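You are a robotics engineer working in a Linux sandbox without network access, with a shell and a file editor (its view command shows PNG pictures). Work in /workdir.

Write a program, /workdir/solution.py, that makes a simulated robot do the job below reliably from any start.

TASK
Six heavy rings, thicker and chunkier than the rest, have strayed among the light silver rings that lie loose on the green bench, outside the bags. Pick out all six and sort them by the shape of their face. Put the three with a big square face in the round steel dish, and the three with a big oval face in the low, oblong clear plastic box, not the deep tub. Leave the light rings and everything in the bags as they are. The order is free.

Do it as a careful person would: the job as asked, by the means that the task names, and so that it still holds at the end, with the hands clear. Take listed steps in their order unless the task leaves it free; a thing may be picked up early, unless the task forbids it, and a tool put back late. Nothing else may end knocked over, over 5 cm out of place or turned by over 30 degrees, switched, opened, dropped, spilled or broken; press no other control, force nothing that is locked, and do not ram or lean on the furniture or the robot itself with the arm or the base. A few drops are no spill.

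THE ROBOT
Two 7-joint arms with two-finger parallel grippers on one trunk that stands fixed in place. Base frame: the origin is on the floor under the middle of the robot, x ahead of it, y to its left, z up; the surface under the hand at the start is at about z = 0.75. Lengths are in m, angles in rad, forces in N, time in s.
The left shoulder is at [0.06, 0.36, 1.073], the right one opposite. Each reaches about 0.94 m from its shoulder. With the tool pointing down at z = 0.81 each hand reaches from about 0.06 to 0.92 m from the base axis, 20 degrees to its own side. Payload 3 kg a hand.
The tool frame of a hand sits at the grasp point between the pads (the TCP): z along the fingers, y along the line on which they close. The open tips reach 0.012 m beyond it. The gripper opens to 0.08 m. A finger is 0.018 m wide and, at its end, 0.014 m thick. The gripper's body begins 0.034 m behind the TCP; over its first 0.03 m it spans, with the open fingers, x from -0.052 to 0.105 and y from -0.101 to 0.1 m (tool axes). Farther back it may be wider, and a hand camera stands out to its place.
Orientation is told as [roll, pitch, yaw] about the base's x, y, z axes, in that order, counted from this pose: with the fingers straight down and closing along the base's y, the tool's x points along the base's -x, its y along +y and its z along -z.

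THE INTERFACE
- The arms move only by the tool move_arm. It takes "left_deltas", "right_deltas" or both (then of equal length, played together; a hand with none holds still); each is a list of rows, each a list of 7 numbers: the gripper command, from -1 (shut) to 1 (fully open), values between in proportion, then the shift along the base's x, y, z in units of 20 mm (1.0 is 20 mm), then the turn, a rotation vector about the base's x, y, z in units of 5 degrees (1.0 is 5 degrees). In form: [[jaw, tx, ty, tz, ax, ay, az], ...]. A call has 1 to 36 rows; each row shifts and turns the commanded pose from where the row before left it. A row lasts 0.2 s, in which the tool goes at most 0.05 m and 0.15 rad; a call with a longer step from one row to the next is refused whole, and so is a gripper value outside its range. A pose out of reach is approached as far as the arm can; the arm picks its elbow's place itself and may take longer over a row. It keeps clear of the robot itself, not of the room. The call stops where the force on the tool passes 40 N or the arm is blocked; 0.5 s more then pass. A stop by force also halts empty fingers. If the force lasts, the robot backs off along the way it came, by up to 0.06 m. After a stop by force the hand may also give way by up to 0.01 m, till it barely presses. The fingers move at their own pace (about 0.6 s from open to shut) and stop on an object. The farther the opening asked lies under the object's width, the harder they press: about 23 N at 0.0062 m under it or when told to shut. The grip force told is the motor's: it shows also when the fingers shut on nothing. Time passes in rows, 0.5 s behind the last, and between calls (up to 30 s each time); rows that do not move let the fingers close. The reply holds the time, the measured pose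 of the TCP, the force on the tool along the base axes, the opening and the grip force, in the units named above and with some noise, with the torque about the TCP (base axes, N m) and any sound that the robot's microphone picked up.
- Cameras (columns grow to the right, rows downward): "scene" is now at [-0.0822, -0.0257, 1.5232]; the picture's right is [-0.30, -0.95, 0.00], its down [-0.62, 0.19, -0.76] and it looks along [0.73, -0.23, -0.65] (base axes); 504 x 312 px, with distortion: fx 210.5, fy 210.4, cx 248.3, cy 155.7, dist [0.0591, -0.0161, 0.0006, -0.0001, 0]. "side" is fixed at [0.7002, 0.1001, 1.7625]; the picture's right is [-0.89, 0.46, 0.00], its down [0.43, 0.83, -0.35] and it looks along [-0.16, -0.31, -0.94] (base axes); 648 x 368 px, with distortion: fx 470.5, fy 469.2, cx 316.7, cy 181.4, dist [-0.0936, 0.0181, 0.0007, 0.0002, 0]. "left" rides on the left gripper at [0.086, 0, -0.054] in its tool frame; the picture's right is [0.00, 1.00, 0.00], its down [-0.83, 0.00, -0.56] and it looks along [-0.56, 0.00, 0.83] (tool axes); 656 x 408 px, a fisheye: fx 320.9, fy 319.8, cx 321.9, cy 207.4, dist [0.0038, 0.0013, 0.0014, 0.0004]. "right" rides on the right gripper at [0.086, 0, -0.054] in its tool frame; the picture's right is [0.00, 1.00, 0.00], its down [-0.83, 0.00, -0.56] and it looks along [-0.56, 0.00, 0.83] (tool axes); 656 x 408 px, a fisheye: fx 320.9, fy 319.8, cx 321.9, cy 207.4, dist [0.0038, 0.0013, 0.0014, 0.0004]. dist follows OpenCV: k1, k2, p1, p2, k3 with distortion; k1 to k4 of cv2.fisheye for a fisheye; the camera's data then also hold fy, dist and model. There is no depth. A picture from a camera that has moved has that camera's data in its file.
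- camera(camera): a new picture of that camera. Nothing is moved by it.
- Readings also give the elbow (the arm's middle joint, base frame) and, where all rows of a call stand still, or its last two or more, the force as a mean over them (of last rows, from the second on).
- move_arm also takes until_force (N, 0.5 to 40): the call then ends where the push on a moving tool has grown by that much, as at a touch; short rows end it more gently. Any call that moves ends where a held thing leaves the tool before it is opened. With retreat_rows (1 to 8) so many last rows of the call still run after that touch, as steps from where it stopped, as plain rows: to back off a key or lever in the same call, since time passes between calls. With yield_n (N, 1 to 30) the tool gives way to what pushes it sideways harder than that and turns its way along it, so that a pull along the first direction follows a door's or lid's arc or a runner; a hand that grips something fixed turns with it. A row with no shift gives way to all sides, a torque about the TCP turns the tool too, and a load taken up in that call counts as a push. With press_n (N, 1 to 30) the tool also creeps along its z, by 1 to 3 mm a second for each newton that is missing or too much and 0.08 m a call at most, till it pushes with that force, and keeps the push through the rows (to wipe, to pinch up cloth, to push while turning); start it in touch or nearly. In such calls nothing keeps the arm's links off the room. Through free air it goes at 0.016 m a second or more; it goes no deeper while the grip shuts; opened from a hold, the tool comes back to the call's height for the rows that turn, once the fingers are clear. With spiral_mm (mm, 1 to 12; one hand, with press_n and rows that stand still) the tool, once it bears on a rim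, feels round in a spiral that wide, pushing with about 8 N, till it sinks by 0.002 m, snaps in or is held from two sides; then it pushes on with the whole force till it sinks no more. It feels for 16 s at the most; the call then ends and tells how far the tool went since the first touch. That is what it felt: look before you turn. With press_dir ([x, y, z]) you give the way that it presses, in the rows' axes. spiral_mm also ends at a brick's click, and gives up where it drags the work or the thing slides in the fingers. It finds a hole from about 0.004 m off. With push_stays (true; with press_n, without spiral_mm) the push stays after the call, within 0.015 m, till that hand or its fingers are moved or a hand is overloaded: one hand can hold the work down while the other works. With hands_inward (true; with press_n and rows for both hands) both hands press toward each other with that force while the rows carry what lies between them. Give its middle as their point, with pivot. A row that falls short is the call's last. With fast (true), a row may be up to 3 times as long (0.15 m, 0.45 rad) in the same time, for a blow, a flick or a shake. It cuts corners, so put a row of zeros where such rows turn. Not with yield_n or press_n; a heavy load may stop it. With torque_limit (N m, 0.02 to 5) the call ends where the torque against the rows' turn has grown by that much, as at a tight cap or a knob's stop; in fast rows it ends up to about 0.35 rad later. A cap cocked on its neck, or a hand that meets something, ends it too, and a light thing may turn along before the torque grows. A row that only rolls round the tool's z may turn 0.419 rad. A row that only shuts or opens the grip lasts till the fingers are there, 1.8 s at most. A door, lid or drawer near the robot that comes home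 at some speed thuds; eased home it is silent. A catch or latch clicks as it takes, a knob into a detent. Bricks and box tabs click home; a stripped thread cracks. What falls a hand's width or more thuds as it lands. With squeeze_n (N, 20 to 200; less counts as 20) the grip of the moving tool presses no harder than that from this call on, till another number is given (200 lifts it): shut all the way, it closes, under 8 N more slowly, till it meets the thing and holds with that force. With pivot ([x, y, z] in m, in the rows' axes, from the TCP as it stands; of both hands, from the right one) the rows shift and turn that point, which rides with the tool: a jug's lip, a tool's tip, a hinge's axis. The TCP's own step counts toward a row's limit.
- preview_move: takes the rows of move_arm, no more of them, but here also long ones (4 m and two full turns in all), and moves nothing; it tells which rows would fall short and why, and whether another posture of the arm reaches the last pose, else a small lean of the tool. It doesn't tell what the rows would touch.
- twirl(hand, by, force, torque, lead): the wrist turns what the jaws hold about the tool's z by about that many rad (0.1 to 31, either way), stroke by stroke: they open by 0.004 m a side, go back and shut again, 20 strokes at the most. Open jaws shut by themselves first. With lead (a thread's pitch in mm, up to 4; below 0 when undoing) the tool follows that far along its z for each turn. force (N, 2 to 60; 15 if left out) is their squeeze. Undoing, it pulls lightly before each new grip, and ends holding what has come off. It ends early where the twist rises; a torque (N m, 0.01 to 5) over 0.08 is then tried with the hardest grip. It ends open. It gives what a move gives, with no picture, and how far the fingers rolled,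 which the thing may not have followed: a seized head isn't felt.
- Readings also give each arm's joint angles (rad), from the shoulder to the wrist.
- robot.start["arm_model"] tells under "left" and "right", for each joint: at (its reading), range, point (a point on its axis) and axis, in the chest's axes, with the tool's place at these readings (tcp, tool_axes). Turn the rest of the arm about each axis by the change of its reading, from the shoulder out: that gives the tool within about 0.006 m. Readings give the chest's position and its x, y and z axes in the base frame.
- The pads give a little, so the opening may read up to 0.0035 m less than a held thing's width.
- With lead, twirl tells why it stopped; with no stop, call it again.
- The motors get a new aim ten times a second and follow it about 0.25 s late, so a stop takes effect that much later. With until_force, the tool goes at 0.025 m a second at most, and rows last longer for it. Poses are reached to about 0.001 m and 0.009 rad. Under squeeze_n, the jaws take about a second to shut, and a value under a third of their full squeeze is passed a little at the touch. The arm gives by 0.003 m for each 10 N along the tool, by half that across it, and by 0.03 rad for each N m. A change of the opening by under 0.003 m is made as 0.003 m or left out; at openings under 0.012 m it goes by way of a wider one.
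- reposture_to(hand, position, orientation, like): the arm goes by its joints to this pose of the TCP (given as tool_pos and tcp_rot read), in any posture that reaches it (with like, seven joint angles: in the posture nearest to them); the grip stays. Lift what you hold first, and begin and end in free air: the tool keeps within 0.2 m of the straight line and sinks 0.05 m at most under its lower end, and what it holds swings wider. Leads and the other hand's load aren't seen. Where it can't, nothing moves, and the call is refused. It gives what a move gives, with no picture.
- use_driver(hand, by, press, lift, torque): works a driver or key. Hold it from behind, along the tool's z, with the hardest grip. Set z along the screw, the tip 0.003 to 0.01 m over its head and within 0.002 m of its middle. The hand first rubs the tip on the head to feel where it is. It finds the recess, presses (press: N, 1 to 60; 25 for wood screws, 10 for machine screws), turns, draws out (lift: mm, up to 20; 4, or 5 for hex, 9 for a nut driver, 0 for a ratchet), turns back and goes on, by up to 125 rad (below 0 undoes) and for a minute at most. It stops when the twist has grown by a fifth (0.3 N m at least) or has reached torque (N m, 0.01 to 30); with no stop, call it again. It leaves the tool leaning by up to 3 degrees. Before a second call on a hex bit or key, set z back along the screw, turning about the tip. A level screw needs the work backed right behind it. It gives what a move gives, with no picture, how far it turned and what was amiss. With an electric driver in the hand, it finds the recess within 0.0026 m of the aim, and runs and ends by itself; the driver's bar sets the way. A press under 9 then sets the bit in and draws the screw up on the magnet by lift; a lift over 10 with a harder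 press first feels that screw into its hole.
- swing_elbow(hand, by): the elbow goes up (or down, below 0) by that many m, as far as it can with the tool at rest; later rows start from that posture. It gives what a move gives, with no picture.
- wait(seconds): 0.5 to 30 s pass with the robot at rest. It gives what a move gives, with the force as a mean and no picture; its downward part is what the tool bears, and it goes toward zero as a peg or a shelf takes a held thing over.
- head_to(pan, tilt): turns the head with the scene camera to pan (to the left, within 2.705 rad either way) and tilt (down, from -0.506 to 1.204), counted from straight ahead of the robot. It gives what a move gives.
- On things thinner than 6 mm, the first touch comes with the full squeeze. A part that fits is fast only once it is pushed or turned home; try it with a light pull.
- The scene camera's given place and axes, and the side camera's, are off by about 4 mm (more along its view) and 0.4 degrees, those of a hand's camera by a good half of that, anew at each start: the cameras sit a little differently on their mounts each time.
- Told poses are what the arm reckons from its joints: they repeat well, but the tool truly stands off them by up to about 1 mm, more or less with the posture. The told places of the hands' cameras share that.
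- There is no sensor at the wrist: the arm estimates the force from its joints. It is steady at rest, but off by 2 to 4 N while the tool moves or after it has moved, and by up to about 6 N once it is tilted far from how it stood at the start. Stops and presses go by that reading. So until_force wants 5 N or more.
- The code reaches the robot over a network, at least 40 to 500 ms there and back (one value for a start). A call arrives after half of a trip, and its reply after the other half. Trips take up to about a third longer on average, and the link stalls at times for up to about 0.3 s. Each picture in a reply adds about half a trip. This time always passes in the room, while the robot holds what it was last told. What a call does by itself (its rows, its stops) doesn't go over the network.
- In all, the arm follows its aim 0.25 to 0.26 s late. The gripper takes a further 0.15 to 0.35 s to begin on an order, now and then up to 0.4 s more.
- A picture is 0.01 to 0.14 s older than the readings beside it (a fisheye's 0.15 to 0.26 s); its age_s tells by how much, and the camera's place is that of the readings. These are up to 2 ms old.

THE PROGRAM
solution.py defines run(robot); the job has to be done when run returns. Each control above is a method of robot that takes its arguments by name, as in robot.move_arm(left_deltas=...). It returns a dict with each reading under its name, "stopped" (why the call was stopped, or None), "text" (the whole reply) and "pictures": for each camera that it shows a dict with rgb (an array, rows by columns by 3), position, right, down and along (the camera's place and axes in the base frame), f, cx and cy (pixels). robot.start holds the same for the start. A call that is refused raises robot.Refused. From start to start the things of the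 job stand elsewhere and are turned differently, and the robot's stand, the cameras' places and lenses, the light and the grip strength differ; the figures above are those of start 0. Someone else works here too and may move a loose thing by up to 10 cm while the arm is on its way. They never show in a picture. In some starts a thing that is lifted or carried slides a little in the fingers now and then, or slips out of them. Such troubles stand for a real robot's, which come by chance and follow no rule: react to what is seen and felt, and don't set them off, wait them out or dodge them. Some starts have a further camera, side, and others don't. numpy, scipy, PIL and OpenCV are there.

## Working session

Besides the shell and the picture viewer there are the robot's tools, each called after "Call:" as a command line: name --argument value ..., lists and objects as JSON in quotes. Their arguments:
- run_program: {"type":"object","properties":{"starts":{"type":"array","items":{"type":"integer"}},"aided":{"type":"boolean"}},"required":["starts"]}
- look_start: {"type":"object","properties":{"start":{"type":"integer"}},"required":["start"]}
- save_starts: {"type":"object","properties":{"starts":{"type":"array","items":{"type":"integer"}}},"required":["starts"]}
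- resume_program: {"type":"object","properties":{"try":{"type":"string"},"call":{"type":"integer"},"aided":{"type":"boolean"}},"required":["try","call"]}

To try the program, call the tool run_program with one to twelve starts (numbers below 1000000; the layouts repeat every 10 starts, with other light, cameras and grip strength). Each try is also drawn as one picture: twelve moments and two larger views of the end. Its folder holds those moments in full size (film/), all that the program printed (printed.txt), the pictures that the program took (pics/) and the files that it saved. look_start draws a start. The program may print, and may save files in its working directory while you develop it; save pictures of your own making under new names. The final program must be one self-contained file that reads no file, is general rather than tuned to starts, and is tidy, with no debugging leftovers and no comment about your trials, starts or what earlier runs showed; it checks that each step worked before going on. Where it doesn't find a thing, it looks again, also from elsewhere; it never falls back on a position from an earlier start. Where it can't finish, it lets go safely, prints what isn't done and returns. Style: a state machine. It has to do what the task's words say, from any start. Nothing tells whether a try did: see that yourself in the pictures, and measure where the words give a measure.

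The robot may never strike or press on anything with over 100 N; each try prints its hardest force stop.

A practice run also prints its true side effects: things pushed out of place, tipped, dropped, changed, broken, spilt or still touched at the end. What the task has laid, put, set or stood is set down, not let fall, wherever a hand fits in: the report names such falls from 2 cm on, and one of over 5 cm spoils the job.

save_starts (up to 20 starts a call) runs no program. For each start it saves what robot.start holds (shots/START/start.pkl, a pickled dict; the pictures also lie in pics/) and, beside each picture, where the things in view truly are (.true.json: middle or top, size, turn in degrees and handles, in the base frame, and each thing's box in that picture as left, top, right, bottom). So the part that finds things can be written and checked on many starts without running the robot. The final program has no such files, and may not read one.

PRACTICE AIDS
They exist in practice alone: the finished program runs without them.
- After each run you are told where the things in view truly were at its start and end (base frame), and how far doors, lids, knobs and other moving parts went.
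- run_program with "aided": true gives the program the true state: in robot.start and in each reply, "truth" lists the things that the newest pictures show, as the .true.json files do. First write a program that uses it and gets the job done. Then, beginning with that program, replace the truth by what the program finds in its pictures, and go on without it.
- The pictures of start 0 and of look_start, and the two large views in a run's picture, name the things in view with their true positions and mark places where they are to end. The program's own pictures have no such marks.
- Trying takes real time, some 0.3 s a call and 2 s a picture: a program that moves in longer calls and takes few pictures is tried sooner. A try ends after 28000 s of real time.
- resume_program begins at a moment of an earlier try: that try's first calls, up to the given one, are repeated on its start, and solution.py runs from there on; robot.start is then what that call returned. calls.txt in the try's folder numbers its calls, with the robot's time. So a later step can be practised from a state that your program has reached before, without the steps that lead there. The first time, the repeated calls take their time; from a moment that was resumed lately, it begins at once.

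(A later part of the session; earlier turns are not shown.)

```bash
cd /workdir; sed -n 420,820p dev/main.py
```

```text
            edge = np.where(((foot - edge) * normals).sum(-1, keepdims=True) > 0, foot, edge)
        contrast = 0.0
        for out in (-0.005, -0.002, 0.005, 0.002):
            thing, seen = view.read(at_height(edge + out * normals, self.rim), view.thing, view.seen)
            contrast = contrast - np.sign(out) * thing / 2
        return (contrast * seen).sum(-1) / np.maximum(seen.sum(-1), 48)

    def _guesses(self, view):
        step = 0.003
        grid = area_grid(step)
        thing, seen = view.read(at_height(grid, self.rim - 0.006), view.thing, view.seen)
        angles = [0.0] if self.round else np.arange(18) * math.pi / 18
        responses = []
        for angle in angles:
            distance = self._local_distance(turned(square_grid(0.108, step), -angle))
            parts = (distance < -0.012, np.abs(distance + 0.007) < 0.005, np.abs(distance - 0.009) < 0.005)
            kernel = sum(weight * part / part.sum() for weight, part in zip((0.4, 0.6, -1.0), parts))
            responses.append(cv2.filter2D((thing - 0.5) * seen, -1, kernel, borderType=cv2.BORDER_CONSTANT))
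        best_angle = np.argmax(responses, 0)
        return [np.append(grid[index], angles[best_angle[index]])
                for index in peaks(np.max(responses, 0), 9, 0.35, 6)]

    def _refine(self, view, pose):
        steps = np.arange(-5, 6) * 0.0035
        turns = 0.0 if self.round else np.arange(-2, 3) * 0.07
        poses = combinations(pose[0] + steps, pose[1] + steps, pose[2] + turns)
        start = poses[np.argmax(self._outline_score(view, poses))]
        return climb(lambda rows: self._outline_score(view, rows), start,
                     (0.0017, 0.0017, 0.0 if self.round else 0.035), 8)

    def locate(self, views):
        """Takes the pose from the nearest view that shows it well. Returns whether any did."""
        fits = []
        for view in views:
            tries = [] if self.pose is None else [self._refine(view, self.pose)]
            if not tries or tries[0][0] < 0.8:
                tries += [self._refine(view, guess) for guess in self._guesses(view)]
            fits += [(score - length(pose[:2] - view.eye[:2]), pose) for score, pose in tries if score > 0.63]
        if fits:
            self.pose = max(fits, key=lambda fit: fit[0])[1]
        return bool(fits)

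    def contents(self, view):
        """Places of the rings inside: patches of sharp detail on the smooth floor."""
        step = 0.0005
        local = square_grid(0.075, step)
        xy = self.pose[:2] + turned(local, self.pose[2])
        inside = self._local_distance(local) < -self.taper - 0.002
        green, = view.read(at_height(xy, self.floor + 0.004), view.green)
        if not self.round:      # glare on the plastic is no ring
            green = np.minimum(green, np.median(green[inside]))
        detail = np.clip((np.abs(blur(green, 1.8) - blur(green, 0.9)) - 0.006) / 0.024, 0, 1) * inside
        rings = []
        while len(rings) <= RINGS_PER_SHAPE:
            density = disc_mean(detail, RING_RADIUS, step)
            index = np.unravel_index(density.argmax(), density.shape)
            if density[index] < 0.35:
                break
            rings.append(xy[index])
            detail[length(local - local[index]) < 0.016] = 0
        return np.reshape(rings, (-1, 2))


class Bench:
    """A map of what lies on the bench, other than the two vessels. What was not seen counts as taken."""
    STEP = 0.002
    LOOSE_TOP, PILE_TOP, BAG_TOP = 0.778, 0.796, 0.82

    def __init__(self, vessels):
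        self.vessels = vessels
        self.grid = area_grid(self.STEP)
        self.things = np.ones(self.grid.shape[:2], np.uint8)
        self.pale = np.zeros_like(self.things)

    def update(self, views):
        """Redraws what the views show, each place from the nearest of them."""
        nearest = np.full(self.things.shape, np.inf)
        points = at_height(self.grid, RING_Z)
        for view in views:
            distance = length(points - view.eye)
            use = view.sees(self.grid, self.vessels) & (distance < nearest)
            thing, green = view.read(points, view.thing, view.green)
            bare = use & (thing < 0.2)
            if bare.any():
                nearest[use] = distance[use]
                self.things[use] = thing[use] > 0.55
                self.pale[use] = ((thing > 0.55) & (green > np.median(green[bare])))[use]
        for vessel in self.vessels:
            covered = vessel.distance(self.grid, vessel.rim) < 0.008
            self.things[covered] = self.pale[covered] = 0

    def distance_to(self, mask):
        """A function that gives the level distance of places from the marked cells."""
        cells = cv2.distanceTransform(1 - mask, cv2.DIST_L2, 5) * self.STEP

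        def distance(xy):
            index = np.rint((xy - self.grid[0, 0]) / self.STEP).astype(int)
            index = np.clip(index, 0, np.array(cells.shape) - 1)
            return cells[index[..., 0], index[..., 1]]
        return distance

    def without(self, mask, xy):
        return mask if xy is None else mask * (length(self.grid - xy) > 0.021)

    def crowding(self, xy):
        """The share of the bench around a ring that other things take."""
        distance = length(self.grid - xy)
        return self.things[(distance > 0.018) & (distance < 0.03)].mean()

    def clearance(self, ring_at=None, into=None):
        """A function that gives how far points stay from all but the ring at ring_at and the vessel into."""
        def patches(mask, radius):
            mask = self.without(mask, ring_at) * on_bench[:, None]
            return self.distance_to(cv2.morphologyEx(mask, cv2.MORPH_OPEN, disc(radius, self.STEP)))

        on_bench = np.logical_or.accumulate(self.things.mean(1) < 0.3)
        layers = ((self.distance_to(self.without(self.things, ring_at)), self.LOOSE_TOP),
                  (patches(self.things, 0.028), self.PILE_TOP), (patches(self.pale, 0.012), self.BAG_TOP))
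        vessels = [vessel for vessel in self.vessels if vessel is not into]

        def clearance(points):
            xy, z = points[..., :2], points[..., 2]
            gaps = [np.maximum(distance(xy), z - top) for distance, top in layers]
            gaps += [np.maximum(vessel.distance(xy, z), z - vessel.rim) for vessel in vessels]
            return np.min(gaps, 0)
        return clearance


# -------------------------------------------------------------------------------------------- arms

class Arm:
    """One arm with its gripper and its camera."""

    def __init__(self, robot, side):
        self.robot, self.side = robot, side
        self.mirror = 1 if side == "right" else -1
        self.shoulder = np.array([0.06, -0.36 * self.mirror, 1.073])
        self.asked, self.holding = OPEN, False
        self.samples, self.mount_error, self.bench_tint = [], np.zeros(3), 0.0
        self._take(robot.start)

    def _take(self, reply):
        self.opening = reply[f"{self.side}_grip_width"]
        self.joints = reply[f"{self.side}_joint angles"]
        pos = np.array(reply[f"{self.side}_tool_pos"], float)
        axes = Rotation.from_euler("xyz", reply[f"{self.side}_tcp_rot"]).as_matrix() @ FINGERS_DOWN
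        along = axes[:, 2]
        lean = along[:2] / max(length(along[:2]), 1e-9) * math.atan2(length(along[:2]), -along[2])
        spin = FINGERS_DOWN @ tool_axes(0.0, lean).T @ axes @ FINGERS_DOWN
        by_wrist = self.bearing(pos) - self.mirror * self.joints[6]
        self.pose = Pose(pos, by_wrist + wrap(math.atan2(spin[1, 0], spin[0, 0]) - by_wrist), lean)

    def bearing(self, place):
        return math.atan2(place[1] - self.shoulder[1], place[0] - self.shoulder[0])

    def range_to(self, place):
        return float(length(place[:2] - self.shoulder[:2]))

    def yaws(self, place, step):
        """The yaws that the wrist allows at a place."""
        return self.bearing(place) + self.mirror * np.arange(-1.9, 3.5, step)

    def leans(self, place):
        directions = unit(self.bearing(place) + np.arange(8) * math.pi / 4)
        return np.vstack([np.zeros(2)] + [angle * directions for angle in (0.07, 0.14, 0.22, 0.32, 0.44)])

    def reaches(self, poses):
        along = poses.axes[..., 2]
        to_flange = poses.pos - 0.207 * along - self.shoulder
        ahead = (to_flange * along).sum(-1)
        return np.hypot(ahead, length(to_flange - ahead[..., None] * along) - 0.088) < WRIST_REACH

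    def _row(self, shift=(0, 0, 0), turn=(0, 0, 0)):
        return [2 * self.asked / OPEN - 1, *shift, *turn]

    def _rows(self, path, step, swing_step):
        rows, start = [], self.pose
        for goal in path:
            swing = abs(goal.yaw - start.yaw) + length(goal.lean - start.lean)
            count = max(1, math.ceil(length(goal.pos - start.pos) / step), math.ceil(swing / swing_step))
            axes = tool_axes(np.linspace(start.yaw, goal.yaw, count + 1), np.linspace(start.lean, goal.lean, count + 1))
            turns = Rotation.from_matrix(axes[1:] @ np.swapaxes(axes[:-1], 1, 2)).as_rotvec() / math.radians(5)
            shift = (goal.pos - start.pos) / count / 0.02
            rows += [self._row(shift.tolist(), turn) for turn in turns.tolist()]
            start = goal
        return rows

    def _play(self, rows, **options):
        """Plays rows. Returns whether they all ran."""
        stopped = None
        while rows and not stopped:
            reply = self.robot.move_arm(**{f"{self.side}_deltas": rows[:36]}, **options)
            rows, stopped = rows[36:], reply["stopped"]
            self._take(self.robot.wait(seconds=0.5) if stopped and self.holding else reply)
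            if self.holding and self.opening < EMPTY_WIDTH:
                self.holding = False
                raise Slipped
        return not stopped

    def can_go(self, goal):
        path = [self.pose.drawn_back(CLEAR_Z), goal.drawn_back(CLEAR_Z), goal]
        reply = self.robot.preview_move(**{f"{self.side}_deltas": self._rows(path, 0.2, 0.6)})
        return not any("fall short" in key for key in reply)

    def move(self, *path):
        """Moves through free air and comes to rest."""
        self._play(self._rows(path, 0.03 if self.holding else 0.04, 0.14) + [self._row()] * 2)
        if length(self.pose.pos - path[-1].pos) > 0.01 or abs(self.pose.yaw - path[-1].yaw) > 0.1:
            raise Trouble("the hand did not arrive")

    def lower(self, goal):
        """Feels its way down to goal. Returns how far above it a touch has stopped the hand."""
        self._play(self._rows([goal], 0.004, 0.05) + [self._row()] * 2, until_force=TOUCH_FORCE)
        return self.pose.pos[2] - goal.pos[2]

    def rise(self, z=CLEAR_Z):
        if self.pose.pos[2] < z - 0.005:
            self._play(self._rows([self.pose.drawn_back(z)], 0.02, 0.14))
            if self.pose.pos[2] < z - 0.015:
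                raise Trouble("the hand did not come up")

    def travel(self, goal, via=None):
        """Goes up, across (by way of the place via) and down to goal."""
        self.rise()
        above = goal.drawn_back(CLEAR_Z)
        if via is None:
            self.move(above)
        else:
            self.move(Pose(at_height(via, CLEAR_Z), (self.pose.yaw + goal.yaw) / 2, (self.pose.lean + goal.lean) / 2),
                      above)
        if goal.pos[2] < CLEAR_Z - 0.001 and self.lower(goal) > 0.004:
            raise Trouble("something is in the way of the hand")

    def set_opening(self, opening):
        """Sets the opening for the moves to come."""
        self.asked, self.holding = min(opening, OPEN), False

    def grip(self):
        """Shuts the fingers. Returns whether they hold something the size of a ring."""
        self.set_opening(0.0)
        self._play([self._row()])
        self.holding = 2 * EMPTY_WIDTH < self.opening < 2.4 * RING_RADIUS
        return self.holding

    def release(self, opening=0.0):
        self.set_opening(max(opening, self.opening + RELEASE_PLAY))
        self._play([self._row()])

    def retire(self):
        """Comes up with an empty hand, and opens it wide for the moves to come."""
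        self.rise()
        self.set_opening(OPEN)

    def tidy_elbow(self):
        """Brings an elbow that has swung out to the side back above the arm."""
        if abs(self.joints[2]) > 0.7:
            bearing = self.bearing(self.pose.pos)
            like = [self.mirror * bearing, 0.3, 0.0, 2.0, 0.0, 0.9, self.mirror * (bearing - self.pose.yaw)]
            angles = Rotation.from_matrix(self.pose.axes @ FINGERS_DOWN).as_euler("xyz")
            try:
                self._take(self.robot.reposture_to(hand=self.side, position=self.pose.pos.tolist(),
                                                   orientation=angles.tolist(), like=[float(q) for q in like]))
            except self.robot.Refused:
                pass

    def park(self, parked=True):
        """Takes the hand out of the other arm's way, or brings it back to the bench's edge."""
        edge, aside = (Pose(np.array([x, -self.mirror * y, z]), 0.0, np.zeros(2))
                       for x, y, z in ((0.35, 0.25, 1.12), (0.22, 0.36, 1.2)))
        self.retire()
        self.move(*([edge, aside] if parked else [edge]))

    def look(self):
        picture = self.robot.camera(camera=self.side)["pictures"][self.side]
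        if self.opening > OPEN - 0.002 and len(self.samples) < 5:
            self.samples.append(picture)
            self.mount_error, self.bench_tint = find_mount_error(self.samples), find_bench_tint(self.samples)
        return View(picture, self.mount_error, self.bench_tint, self.opening)


# ---------------------------------------------------------------------------------------- planning

def best_pose(arm, poses, cost, opening, clearance, sight=None, sight_weight=1.0):
    """The cheapest pose that the arm reaches, with room for the hand and a free line to the point sight."""
    hand = np.vstack(hand_points(opening))
    swept = np.vstack([hand - (0, 0, back) for back in (0.0, 0.02, 0.045)])

    def risk(some):
        gaps = clearance(some.place(swept))
        value = 600 * np.clip(0.009 - gaps.min(-1), 0, None) + 0.2 * (gaps <= 0).sum(-1)
        if sight is not None:
            ray = sight_line(sight, some.place(CAMERA_AT[None]))
            value += sight_weight * 500 * np.clip(0.006 - clearance(ray).min(-1), 0, None)
        return value

    cost = np.where(arm.reaches(poses) & arm.reaches(poses.drawn_back(CLEAR_Z)), cost, np.inf)
    order = np.argsort(cost)[:min(np.isfinite(cost).sum(), 6000)]
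    total, rated = np.full(len(cost), np.inf), 0
    for _ in range(8):
        while rated < len(order) and cost[order[rated]] < total.min():
            some = order[rated:rated + 200]
            total[some] = cost[some] + risk(poses[some])
            rated += len(some)
        best = int(np.argmin(total))
        if not np.isfinite(total[best]):
            break
        if arm.can_go(poses[best]):
            return poses[best]
        alike = (np.abs(poses.yaw - poses.yaw[best]) < 0.25) & (length(poses.lean - poses.lean[best]) < 0.1)
        total[alike], cost[alike] = np.inf, np.inf
        order = np.concatenate([order[:rated], order[rated:][~alike[order[rated:]]]])
    raise Trouble("the arm can't get there")


def plan_view(arm, target, yaw_cost, standoffs, heights, clearance):
    """A pose from which the camera sees the point target; the first standoff and height are preferred."""
    yaws, leans = arm.yaws(target, 0.1), arm.leans(target)
    i, j, k, m = combinations(*(np.arange(len(values)) for values in (yaws, leans, standoffs, heights))).T
    axes = tool_axes(yaws[i], leans[j])
    camera = axes @ CAMERA_AT
    xy = target[:2] - np.array(standoffs)[k, None] * unit(yaws[i]) - camera[:, :2]
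    poses = Pose(at_height(xy, np.array(heights)[m]), yaws[i], leans[j])
    right, down, ahead = CAMERA_AXES @ np.einsum("nij,ni->jn", axes, target - poses.pos - camera)
    off_picture = (np.clip(np.abs(np.arctan2(down, ahead) + 0.02) - 0.33, 0, None)
                   + np.clip(np.abs(np.arctan2(right, ahead)) - 0.12, 0, None))
    cost = (yaw_cost(poses.yaw) + 0.03 * np.abs(poses.yaw - arm.pose.yaw) + 3 * length(poses.lean)
            + 0.3 * (k + m) + 20 * off_picture)
    return best_pose(arm, poses, cost, arm.opening if arm.holding else arm.asked, clearance, target)


def plan_grasp(arm, ring, clearance):
    """A pose with the ring between the pads and the fingertips just above the bench."""
    yaws, leans = arm.yaws(ring.xy, 0.1), arm.leans(ring.xy)
    i, j = combinations(np.arange(len(yaws)), np.arange(len(leans))).T
    poses = Pose(np.zeros((len(i), 3)), yaws[i], leans[j])
    axes = poses.axes
    z = BENCH_Z + 0.002 - poses.place(hand_points(GRASP_OPENING)[0])[..., 2].min(-1)
    poses.pos = at_height(ring.xy, RING_Z) + axes[..., 2] / axes[:, 2:, 2] * (z - RING_Z)[:, None]
    cost = (2 * np.abs(np.cos(poses.yaw - ring.across)) + 0.3 * np.abs(poses.yaw - arm.pose.yaw)
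            + 6 * length(poses.lean) + 25 * np.abs(axes[:, 2, 1]))
    cost[poses.place(hand_points(GRASP_OPENING)[1])[..., 2].min(-1) < BENCH_Z + 0.012] = np.inf
    return best_pose(arm, poses, cost, GRASP_OPENING, clearance, at_height(ring.xy, RIM_Z), 0.3)


def plan_release(arm, vessel, contents, hang, clearance):
    """A pose in the vessel, as low as the hand fits, with ring and fingers clear of the rings in it."""
    if vessel.round:
        slots = 0.023 * unit(np.arange(12) * math.pi / 6)
        yaws, slot_cost = arm.yaws(vessel.pose, 0.3), np.zeros(len(slots))
    else:                       # staggered: first the middle of one side, then the ends of the other
        slots = combinations(np.linspace(-0.027, 0.027, 7), (-0.0125, 0.0125))
        allowed = arm.yaws(vessel.pose, 0.1)
        yaws = wrap(vessel.pose[2] + math.pi / 2, math.pi) + math.pi * np.arange(-2, 3)
        yaws, slot_cost = yaws[(yaws > allowed.min()) & (yaws < allowed.max())], 8 * np.abs(slots[:, 0])
    leans = arm.leans(vessel.pose)
    i, j, k = combinations(*(np.arange(len(values)) for values in (yaws, leans, slots))).T
    xy = vessel.pose[:2] + turned(slots[k], vessel.pose[2])
    poses = Pose(at_height(xy, 0.0), yaws[i], leans[j])
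    opening = arm.opening + RELEASE_PLAY
    fingers, body = (poses.place(points) for points in hand_points(opening))
    over_rim = np.where(vessel.distance(body[..., :2], vessel.rim) < 0.008, body[..., 2], np.inf).min(-1)
    poses.pos[:, 2] = np.maximum(vessel.floor + hang, vessel.rim + 0.0025 - over_rim)
    cost = (slot_cost[k] + 0.3 * np.abs(poses.yaw - arm.pose.yaw) + 10 * length(poses.lean)
            + 200 * (poses.pos[:, 2] - vessel.floor - hang))
    for ring in contents:
        cost += 200 * np.clip(2.6 * RING_RADIUS - length(xy - ring), 0, None)
        cost += 100 * np.clip(1.4 * RING_RADIUS - length(fingers[..., :2] - ring).min(-1), 0, None)
    return best_pose(arm, poses, cost, opening, clearance)


def plan_detour(arm, goal, clearance):
    """A place to pass by way of, so that the carried ring stays over bare bench; None for the straight way."""
    start, end = arm.pose.pos[:2], goal.pos[:2]
    sideways = turned(end - start, math.pi / 2) / max(length(end - start), 0.01)
    ways = []
    for offset in (0.0, 0.05, -0.05, 0.1, -0.1, 0.15, -0.15):
        via = (start + end) / 2 + offset * sideways
        if offset == 0 or (arm.range_to(via) < 0.76 and via[0] > 0.38):
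            track = np.vstack([np.linspace(start, via, 20), np.linspace(via, end, 20)])
            crowding = np.clip(0.035 - clearance(at_height(track, RING_Z)), 0, None).sum()
            ways.append((abs(offset) + crowding, via if offset else None))
    return min(ways, key=lambda way: way[0])[1]


# ----------------------------------------------------------------------------------------- the job

class State(Enum):
    SURVEY = auto()
    CHOOSE = auto()
    INSPECT = auto()
    IDENTIFY = auto()
    GRASP = auto()
    CARRY = auto()
    PLACE = auto()
    RELAY = auto()
    VERIFY = auto()
    RECOVER = auto()
    FINISH = auto()


class Job:
```

```bash
cd /workdir; sed -n 820,1250p dev/main.py; cat dev/tail_trace.py; cat dev/tail_drop.py; cat dev/rp.py
```

```text
class Job:
    """The state machine. Each state is a method of the same name that returns the next state."""
    MOST_STEPS, MOST_IDLE_SURVEYS, MOST_TROUBLES, MOST_PLACING_TRIES = 400, 5, 15, 8

    def __init__(self, robot):
        self.robot = robot
        self.arms = {side: Arm(robot, side) for side in ("left", "right")}
        self.arm = None
        self.vessels = {"square": Vessel("dish", (0.076, 0.076), 0.076, 0.018, 0.7915, 0.764),
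                        "oval": Vessel("box", (0.081, 0.045), 0.026, 0.012, 0.81, 0.754)}
        self.bench = Bench(list(self.vessels.values()))
        self.at_first = None        # the map of things before anything was touched, less the rings taken since
        self.spots = []             # rings still to look at
        self.ring = None            # the ring in hand, or about to be
        self.astray = []            # rings that have left the hand and are not seen in their vessel yet
        self.setbacks = []          # (place, penalty) of looks and grasps that came to nothing
        self.blocked = []           # places in the vessel where the held ring did not go down
        self.relayed = None         # (place, side) of a ring that was put down for the other arm
        self.release_pose, self.hang = None, 0.0
        self.survey_due = False
        self.idle_surveys = self.troubles = self.placing_tries = 0

    def run(self):
        state = State.SURVEY
        for _ in range(self.MOST_STEPS):
            if state is State.FINISH or self.troubles > self.MOST_TROUBLES:
                break
            try:
                state = getattr(self, state.name.lower())()
            except Slipped:
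                print(f"The {self.ring.shape} ring slipped out of the fingers.")
                self.part_with_ring()
                state = State.VERIFY
            except (Trouble, self.robot.Refused) as trouble:
                print(f"{state.name}: {trouble}.")
                self.troubles += 1
                state = State.RECOVER
        self.finish()

    # What is known.

    def missing(self):
        return [shape for shape, vessel in self.vessels.items() if vessel.count < RINGS_PER_SHAPE]

    def penalties(self, xy):
        return [penalty for place, penalty in self.setbacks if length(place - xy) < 0.016]

    def variation(self):
        """A turn that differs with each try at the present spot."""
        return (0.0, 1.0, -1.0, 1.6)[len(self.penalties(self.ring.xy)) % 4]

    def give_up(self, penalty):
        """Leaves the present spot for now; it ranks lower from here on."""
        self.setbacks.append((self.ring.xy, penalty))
        self.ring = None
        return State.CHOOSE

    def look_anew(self, reason):
        """What was seen before no longer holds."""
        print(f"{reason}; looking again.")
        self.give_up(0.1)
        return State.SURVEY

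    def part_with_ring(self):
        self.astray.append(Ring(self.arm.pose.pos[:2], 0.0, shape=self.ring.shape))
        self.ring = None

    def newcomer(self, xy):
        """The ring gone astray that a thing at this place may be, since nothing lay there at first; else None."""
        if self.astray and self.bench.distance_to(self.at_first)(xy) > 0.01:
            return min(self.astray, key=lambda ring: length(ring.xy - xy))
        return None

    def observe(self, *views):
        for vessel in self.vessels.values():
            vessel.locate(views)
        if all(vessel.pose is not None for vessel in self.vessels.values()):
            self.bench.update(views)

    # Moves that several states share.

    def use(self, side):
        if self.arm is not self.arms[side]:
            self.arms["left" if side == "right" else "right"].park()
            if self.arm is not None:
                self.arms[side].park(False)
            self.arm = self.arms[side]

    def overview(self, xy, z=0.96):
        """A picture of the surroundings of a place, from well above it."""
        arm = self.arm
        bearing = arm.bearing(xy)
        place = arm.shoulder[:2] + unit(bearing) * np.clip(arm.range_to(xy) - 0.03, 0.33, 0.69)
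        arm.travel(Pose(at_height(place, z), bearing, -0.25 * unit(bearing)))
        if not arm.holding:
            arm.tidy_elbow()
        return arm.look()

    def look_at(self, target, yaw_cost, standoffs, heights):
        """A close picture of the point target. Before the hand goes low, it checks its way from above."""
        def plan():
            return plan_view(arm, target, yaw_cost, standoffs, heights, self.bench.clearance(target[:2]))

        arm = self.arm
        pose, via = plan(), None
        if pose.pos[2] < CLEAR_Z:
            arm.travel(pose.drawn_back(CLEAR_Z))
            self.observe(arm.look())
            pose = plan()
        if arm.holding:
            via = plan_detour(arm, pose, self.bench.clearance(into=self.vessels[self.ring.shape]))
        arm.travel(pose, via)
        return arm.look()

    def look_into(self, vessel, turn=0.0):
        """A close picture in which the vessel is found, looking for it from higher up where it has moved."""
        def yaw_cost(yaw):
            return 6 * (not vessel.round) * np.cos(yaw - aimed[2]) ** 2 + 0.3 * wrap(yaw - wanted) ** 2

        wanted = self.arm.pose.yaw + turn
        for height in (0.97, 1.0, 1.03, 1.06):
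            aimed = vessel.pose
            view = self.look_at(at_height(aimed[:2], vessel.rim + 0.01), yaw_cost, (0.068, 0.085), (0.86,))
            if not vessel.locate([view]):
                self.observe(self.overview(aimed[:2], height))
                wanted += 2.0
            elif length(vessel.pose[:2] - aimed[:2]) < 0.02:
                return view
        raise Trouble(f"the {vessel.name} is not to be seen")

    def put_down(self):
        """Sets the held ring down on bare bench that both arms reach."""
        arm = self.arm
        self.observe(self.overview(np.array([0.62, 0.0])))
        clearance = self.bench.clearance()
        places = combinations(np.arange(0.45, 0.72, 0.02), np.arange(-0.16, 0.17, 0.02))
        places = places[[max(other.range_to(xy) for other in self.arms.values()) < 0.75 for xy in places]]
        self.ring.xy = places[np.argmax(clearance(at_height(places, RING_Z)))]
        pose = plan_grasp(arm, self.ring, clearance)
        arm.travel(pose.drawn_back(CLEAR_Z))
        if arm.lower(pose) > 0.012:
            raise Trouble("something is in the way of the ring")
        arm.release()

    # The states.

    def survey(self):
        """Looks over the whole bench from two sides, and lists the spots that look like heavy rings."""
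        self.use("right")
        self.arm.retire()
        shift = SURVEY_SHIFTS[self.idle_surveys % len(SURVEY_SHIFTS)]
        self.idle_surveys += 1
        views = [self.overview(ring.xy) for ring in self.astray]
        for *place, yaw, lean in SURVEY_ROUTE:
            self.arm.travel(Pose(np.add(place, shift), yaw, np.array([lean, 0.0])))
            views.append(self.arm.look())
        self.observe(*views)
        if any(vessel.pose is None for vessel in self.vessels.values()):
            return State.SURVEY if self.idle_surveys < self.MOST_IDLE_SURVEYS else State.FINISH
        if self.at_first is None:
            self.at_first = self.bench.things.copy()
        self.survey_due, self.spots = False, []
        self.setbacks = [(place, 0.7 * penalty) for place, penalty in self.setbacks]
        found = [ring for view in views for ring in find_rings(view, self.vessels.values())]
        for ring in sorted(found, key=lambda ring: -ring.rank):
            if all(length(ring.xy - other.xy) > 0.018 for other in self.spots):
                self.spots.append(ring)
        return State.CHOOSE

    def choose(self):
        """Picks the spot most like a heavy ring; a doubtful one only while rings are missing after a survey."""
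        def rank(ring):
            least = LIKELY + 0.05 if ring.rank > 0 and self.newcomer(ring.xy) else 0.0
            return max(ring.rank, least) - sum(self.penalties(ring.xy))

        self.spots.sort(key=rank)
        best = rank(self.spots[-1]) if self.spots else 0.0
        if best >= (POSSIBLE if self.missing() and not self.survey_due else LIKELY):
            self.ring = self.spots.pop()
            return State.INSPECT
        if (self.missing() or self.survey_due) and self.idle_surveys < self.MOST_IDLE_SURVEYS:
            return State.VERIFY if self.astray else State.SURVEY
        return State.FINISH

    def inspect(self):
        """Looks at the spot from close above: is it a heavy ring, and which way does it face?"""
        ring = self.ring
        side = "right"
        if self.arms["right"].range_to(ring.xy) > max(RING_RANGE, self.arms["left"].range_to(ring.xy)):
            side = "left"
        if self.relayed and length(self.relayed[0] - ring.xy) < 0.12:
            side = self.relayed[1]
        self.use(side)
        self.arm.retire()
        self.observe(self.overview(ring.xy))
        wanted = self.arm.bearing(ring.xy) + 1.3 * self.variation()
        view = self.look_at(at_height(ring.xy, RING_Z), lambda yaw: 0.3 * wrap(yaw - wanted) ** 2,
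                            (0.09, 0.07, 0.11), (CLEAR_Z,))
        self.observe(view)
        score, rim = fit_rim(view, ring.xy, 0.0112)
        deep = bore_darkness(view, rim) > 0.37
        if score > 0.65 and deep and 0.0076 < rim[2] < 0.0109:
            ring.take_rim(rim)
            return State.IDENTIFY
        if view.shows_bare(ring.xy):
            return self.look_anew("Nothing lies where a ring was seen")
        if self.newcomer(ring.xy) and (score < 0.75 or deep):
            return self.identify_by_place()
        return self.give_up(0.45)

    def identify(self):
        """Reads the ring's face from in front of it. A hidden face waits until only one shape is left."""
        def yaw_cost(yaw):
            again = sum(2.0 * (np.abs(wrap(yaw - earlier)) < 0.25) for earlier in tried)
            return 4 * wrap(yaw - ring.rim[3] - math.pi) ** 2 + again

        ring, tried = self.ring, []
        self.arm.set_opening(GRASP_OPENING)
        for _ in range(3):
            view = self.look_at(at_height(ring.xy, RING_Z), yaw_cost, (0.086, 0.07, 0.055), (0.795, 0.81, 0.83))
            tried.append(self.arm.pose.yaw)
            score, rim = fit_rim(view, ring.rim, 0.006, ring.rim)
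            if score > 0.4:
                ring.take_rim(rim)
                ring.shape = read_face(view, rim)
                if ring.shape:
                    return State.GRASP
            elif view.shows_bare(ring.xy):
                return self.look_anew("The ring is not where it was seen")
        if self.newcomer(ring.xy):
            return self.identify_by_place()
        in_front = sight_line(at_height(ring.xy, RING_Z), at_height(ring.xy + 0.086 * unit(ring.rim[3]), CLEAR_Z))
        hidden = self.bench.clearance(ring.xy)(in_front).min() < 0.006
        surely_heavy = (hidden or ring.rank >= LIKELY) and self.bench.crowding(ring.xy) < 0.25
        if surely_heavy and len(self.missing()) == 1 and self.penalties(ring.xy):
            ring.shape, = self.missing()
            return State.GRASP
        return self.give_up(0.35)

    def identify_by_place(self):
        """A ring that slipped may lie any way up: its shape is known, its place is taken from straight above."""
        ring = self.ring
        ring.shape = self.newcomer(ring.xy).shape
        view = self.look_at(at_height(ring.xy, RING_Z), lambda yaw: 0.0, (0.01, 0.025), (CLEAR_Z + 0.005,))
        self.observe(view)
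        lump = find_lump(view, ring.xy)
        if lump is None:
            return self.give_up(0.35)
        (ring.xy, ring.across), ring.rim = lump, None
        return State.GRASP

    def grasp(self):
        """Checks from just above that the ring is still there, takes it and lifts it."""
        arm, ring = self.arm, self.ring
        clearance = self.bench.clearance(ring.xy)
        ring.across += 0.4 * self.variation()
        pose = plan_grasp(arm, ring, clearance)
        arm.rise()
        arm.set_opening(GRASP_OPENING)
        arm.travel(pose.drawn_back(pose.pos[2] + 0.026))
        view = arm.look()
        if clearance(sight_line(at_height(ring.xy, RIM_Z), view.eye)).min() > 0.005:
            shift = np.zeros(2)
            if ring.rim is not None:
                score, rim = fit_rim(view, ring.rim, 0.012, ring.rim)
                shift = (rim[:2] - ring.rim[:2]) * (score > 0.45)
            if view.shows_bare(ring.xy) or length(shift) > 0.006:
                return self.look_anew("The ring is not where it was seen")
            pose.pos[:2] += shift / 2
        if arm.lower(pose) > 0.004 or not arm.grip():
            arm.release(GRASP_OPENING)
            return self.look_anew("The fingers did not get hold of the ring")
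        self.hang = arm.pose.pos[2] - BENCH_Z
        if self.newcomer(ring.xy):
            same = [other for other in self.astray if other.shape == ring.shape]
            self.astray = [other for other in self.astray if other not in same[-1:]]
        self.at_first = self.bench.without(self.at_first, ring.xy)
        self.bench.things = self.bench.without(self.bench.things, ring.xy)
        self.relayed, self.blocked, self.survey_due = None, [], True
        self.idle_surveys = self.placing_tries = 0
        arm.rise()
        return State.CARRY

    def carry(self):
        """Brings the ring over its vessel and picks a free place in it."""
        arm, vessel = self.arm, self.vessels[self.ring.shape]
        self.placing_tries += 1
        if self.placing_tries > self.MOST_PLACING_TRIES:
            return State.FINISH
        if arm.range_to(vessel.pose) > max(VESSEL_RANGE, min(a.range_to(vessel.pose) for a in self.arms.values())):
            return State.RELAY
        view = self.look_into(vessel)
        self.observe(view)
        taken = [*vessel.contents(view), *self.blocked]
        self.release_pose = plan_release(arm, vessel, taken, self.hang, self.bench.clearance(into=vessel))
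        return State.PLACE

    def place(self):
        """Checks that the vessel stands still, and sets the ring down in it."""
        arm, vessel = self.arm, self.vessels[self.ring.shape]
        planned = vessel.pose
        arm.travel(self.release_pose.drawn_back(CLEAR_Z + 0.005))
        seen = vessel.locate([arm.look()])
        if length(vessel.pose[:2] - planned[:2]) > 0.005 or abs(wrap(vessel.pose[2] - planned[2], math.pi)) > 0.08:
            return State.CARRY
        if not seen and self.placing_tries < 2:
            return State.CARRY
        if arm.lower(self.release_pose) > 0.008:
            self.blocked.append(arm.pose.pos[:2])
            raise Trouble(f"the hand stopped high above the floor of the {vessel.name}")
        arm.release()
        self.part_with_ring()
        return State.VERIFY

    def relay(self):
        """The vessel is out of this arm's reach: leaves the ring for the other arm."""
        self.put_down()
        self.relayed = (self.ring.xy, "left" if self.arm.side == "right" else "right")
        self.spots.append(Ring(self.ring.xy, 2 * LIKELY))
        self.part_with_ring()
        return State.CHOOSE

    def verify(self):
        """A ring that has left the hand counts only once its vessel shows one more."""
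        self.arm.retire()
        for ring in self.astray[::-1]:
            vessel = self.vessels[ring.shape]
            if any(len(vessel.contents(self.look_into(vessel, turn))) > vessel.count for turn in (0.0, math.pi)):
                vessel.count += 1
                self.astray.remove(ring)
                print(f"{ring.shape.capitalize()} ring {vessel.count} lies in the {vessel.name}.")
        return State.SURVEY if self.astray else State.CHOOSE

    def recover(self):
        """Draws the hand back from a move that failed, and looks at how things stand now."""
        if self.arm is None:
            return State.SURVEY
        self.arm.rise(0.93)
        if self.arm.holding:
            self.observe(self.overview(self.arm.pose.pos[:2]))
            return State.CARRY
        self.arm.tidy_elbow()
        if self.ring:
            self.give_up(0.15)
        return State.SURVEY if self.idle_surveys < self.MOST_IDLE_SURVEYS else State.FINISH

    def finish(self):
        """Lets go of a ring that is still held, clears the hand and tells what is not done."""
        def let_go_here():
            arm.lower(Pose(at_height(arm.pose.pos[:2], BENCH_Z + self.hang), arm.pose.yaw, arm.pose.lean))
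            arm.release()

        arm = self.arm or self.arms["right"]
        for step, needs_ring in ((self.put_down, True), (let_go_here, True), (lambda: arm.rise(0.95), False)):
            try:
                if arm.holding or not needs_ring:
                    step()
            except (Trouble, Slipped, self.robot.Refused) as trouble:
                print(f"FINISH: {trouble}.")
        for shape in self.missing():
            vessel = self.vessels[shape]
            print(f"Not done: only {vessel.count} of {RINGS_PER_SHAPE} {shape} rings are in the {vessel.name}.")
        if not self.missing():
            print("Done: three square rings lie in the dish and three oval rings in the box.")


def run(robot):
    Job(robot).run()


def _traced(name):
    inner = getattr(Job, name)

    def method(job):
        r = lambda v: None if v is None else [round(float(x), 3) for x in np.ravel(v)]
        a, g = job.arm, job.ring
        with open("trace.txt", "a") as f:
            print(name.upper(), a and (a.side[0], r(a.pose.pos), r(a.pose.yaw), r(a.pose.lean), a.opening),
                  g and (r(g.xy), round(g.rank, 2), r(g.rim), g.shape), [r(v.pose) for v in job.vessels.values()], file=f)
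            if name == "choose":
                print("   spots", [(r(g.xy), round(g.rank, 2)) for g in sorted(job.spots, key=lambda g: -g.rank)[:8]], file=f)
        return inner(job)
    setattr(Job, name, method)


for _name in [s.name.lower() for s in State] + ["identify_by_place"]:
    _traced(_name)


class _Dropper:
    """Practice only: opens the fingers in mid-air at random moments of a carry."""
    def __init__(self, robot):
        self._r = robot
        self.rng = np.random.default_rng(int(robot.start["pictures"]["right"]["rgb"].sum()))
        self.job, self.left, self.drops, self.was = None, None, 0, False

    def __getattr__(self, name):
        return getattr(self._r, name)

    def move_arm(self, **kw):
        arm = self.job.arm
        holding = arm is not None and arm.holding
        if holding and not self.was:
            self.left = int(self.rng.integers(2, 17)) if self.drops < 4 and self.rng.random() < 0.75 else None
        self.was = holding
        key = next(k for k in kw if k.endswith("deltas"))
        rows = kw[key]
        if holding and self.left is not None and "until_force" not in kw:
            if self.left < len(rows):
                part = [list(r) for r in rows[:self.left + 2]]
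                for r in part[self.left:]:
                    r[0] = 0.0
                self._r.move_arm(**{key: part + [[0.0, 0, 0, 0, 0, 0, 0]]})
                reply = dict(self._r.move_arm(**{key: [[-1, 0, 0, 0, 0, 0, 0]]}))
                reply["stopped"] = "slipped"
                self.left, self.drops = None, self.drops + 1
                with open("trace.txt", "a") as f:
                    print("   DROP at", reply[key.split("_")[0] + "_tool_pos"], file=f)
                return reply
            self.left -= len(rows)
        return self._r.move_arm(**kw)

    def camera(self, **kw):
        reply = self._r.camera(**kw)
        heavy = [(t["name"][6], [round(x, 3) for x in t["centre"]]) for t in reply.get("truth", []) if "heavy" in t["name"]]
        with open("truth.txt", "a") as f:
            print(heavy, file=f)
        return reply


def run(robot):
    proxy = _Dropper(robot)
    proxy.job = Job(proxy)
    proxy.job.run()
import sys,json,glob,os; sys.path.insert(0,'/workdir/dev'); sys.path.insert(0,'/workdir')
import numpy as np, cv2
from geo import *
np.set_printoptions(suppress=True,linewidth=170,precision=4)
def pic(run,n,side='right'):
    d=glob.glob(f'/workdir/runs/{run}*')[0] if not os.path.isdir(run) else run
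    j=json.load(open(f'{d}/pics/{n:03d}_{side}.json'))
    p={k:(np.array(v) if isinstance(v,list) else v) for k,v in j.items()}
    p['rgb']=cv2.imread(f'{d}/pics/{n:03d}_{side}.png')[:,:,::-1].copy()
    return p
def nums(run,side='right'):
    d=glob.glob(f'/workdir/runs/{run}*')[0] if not os.path.isdir(run) else run
    return sorted(int(os.path.basename(f).split('_')[0]) for f in glob.glob(f'{d}/pics/*_{side}.png'))[1:]
```

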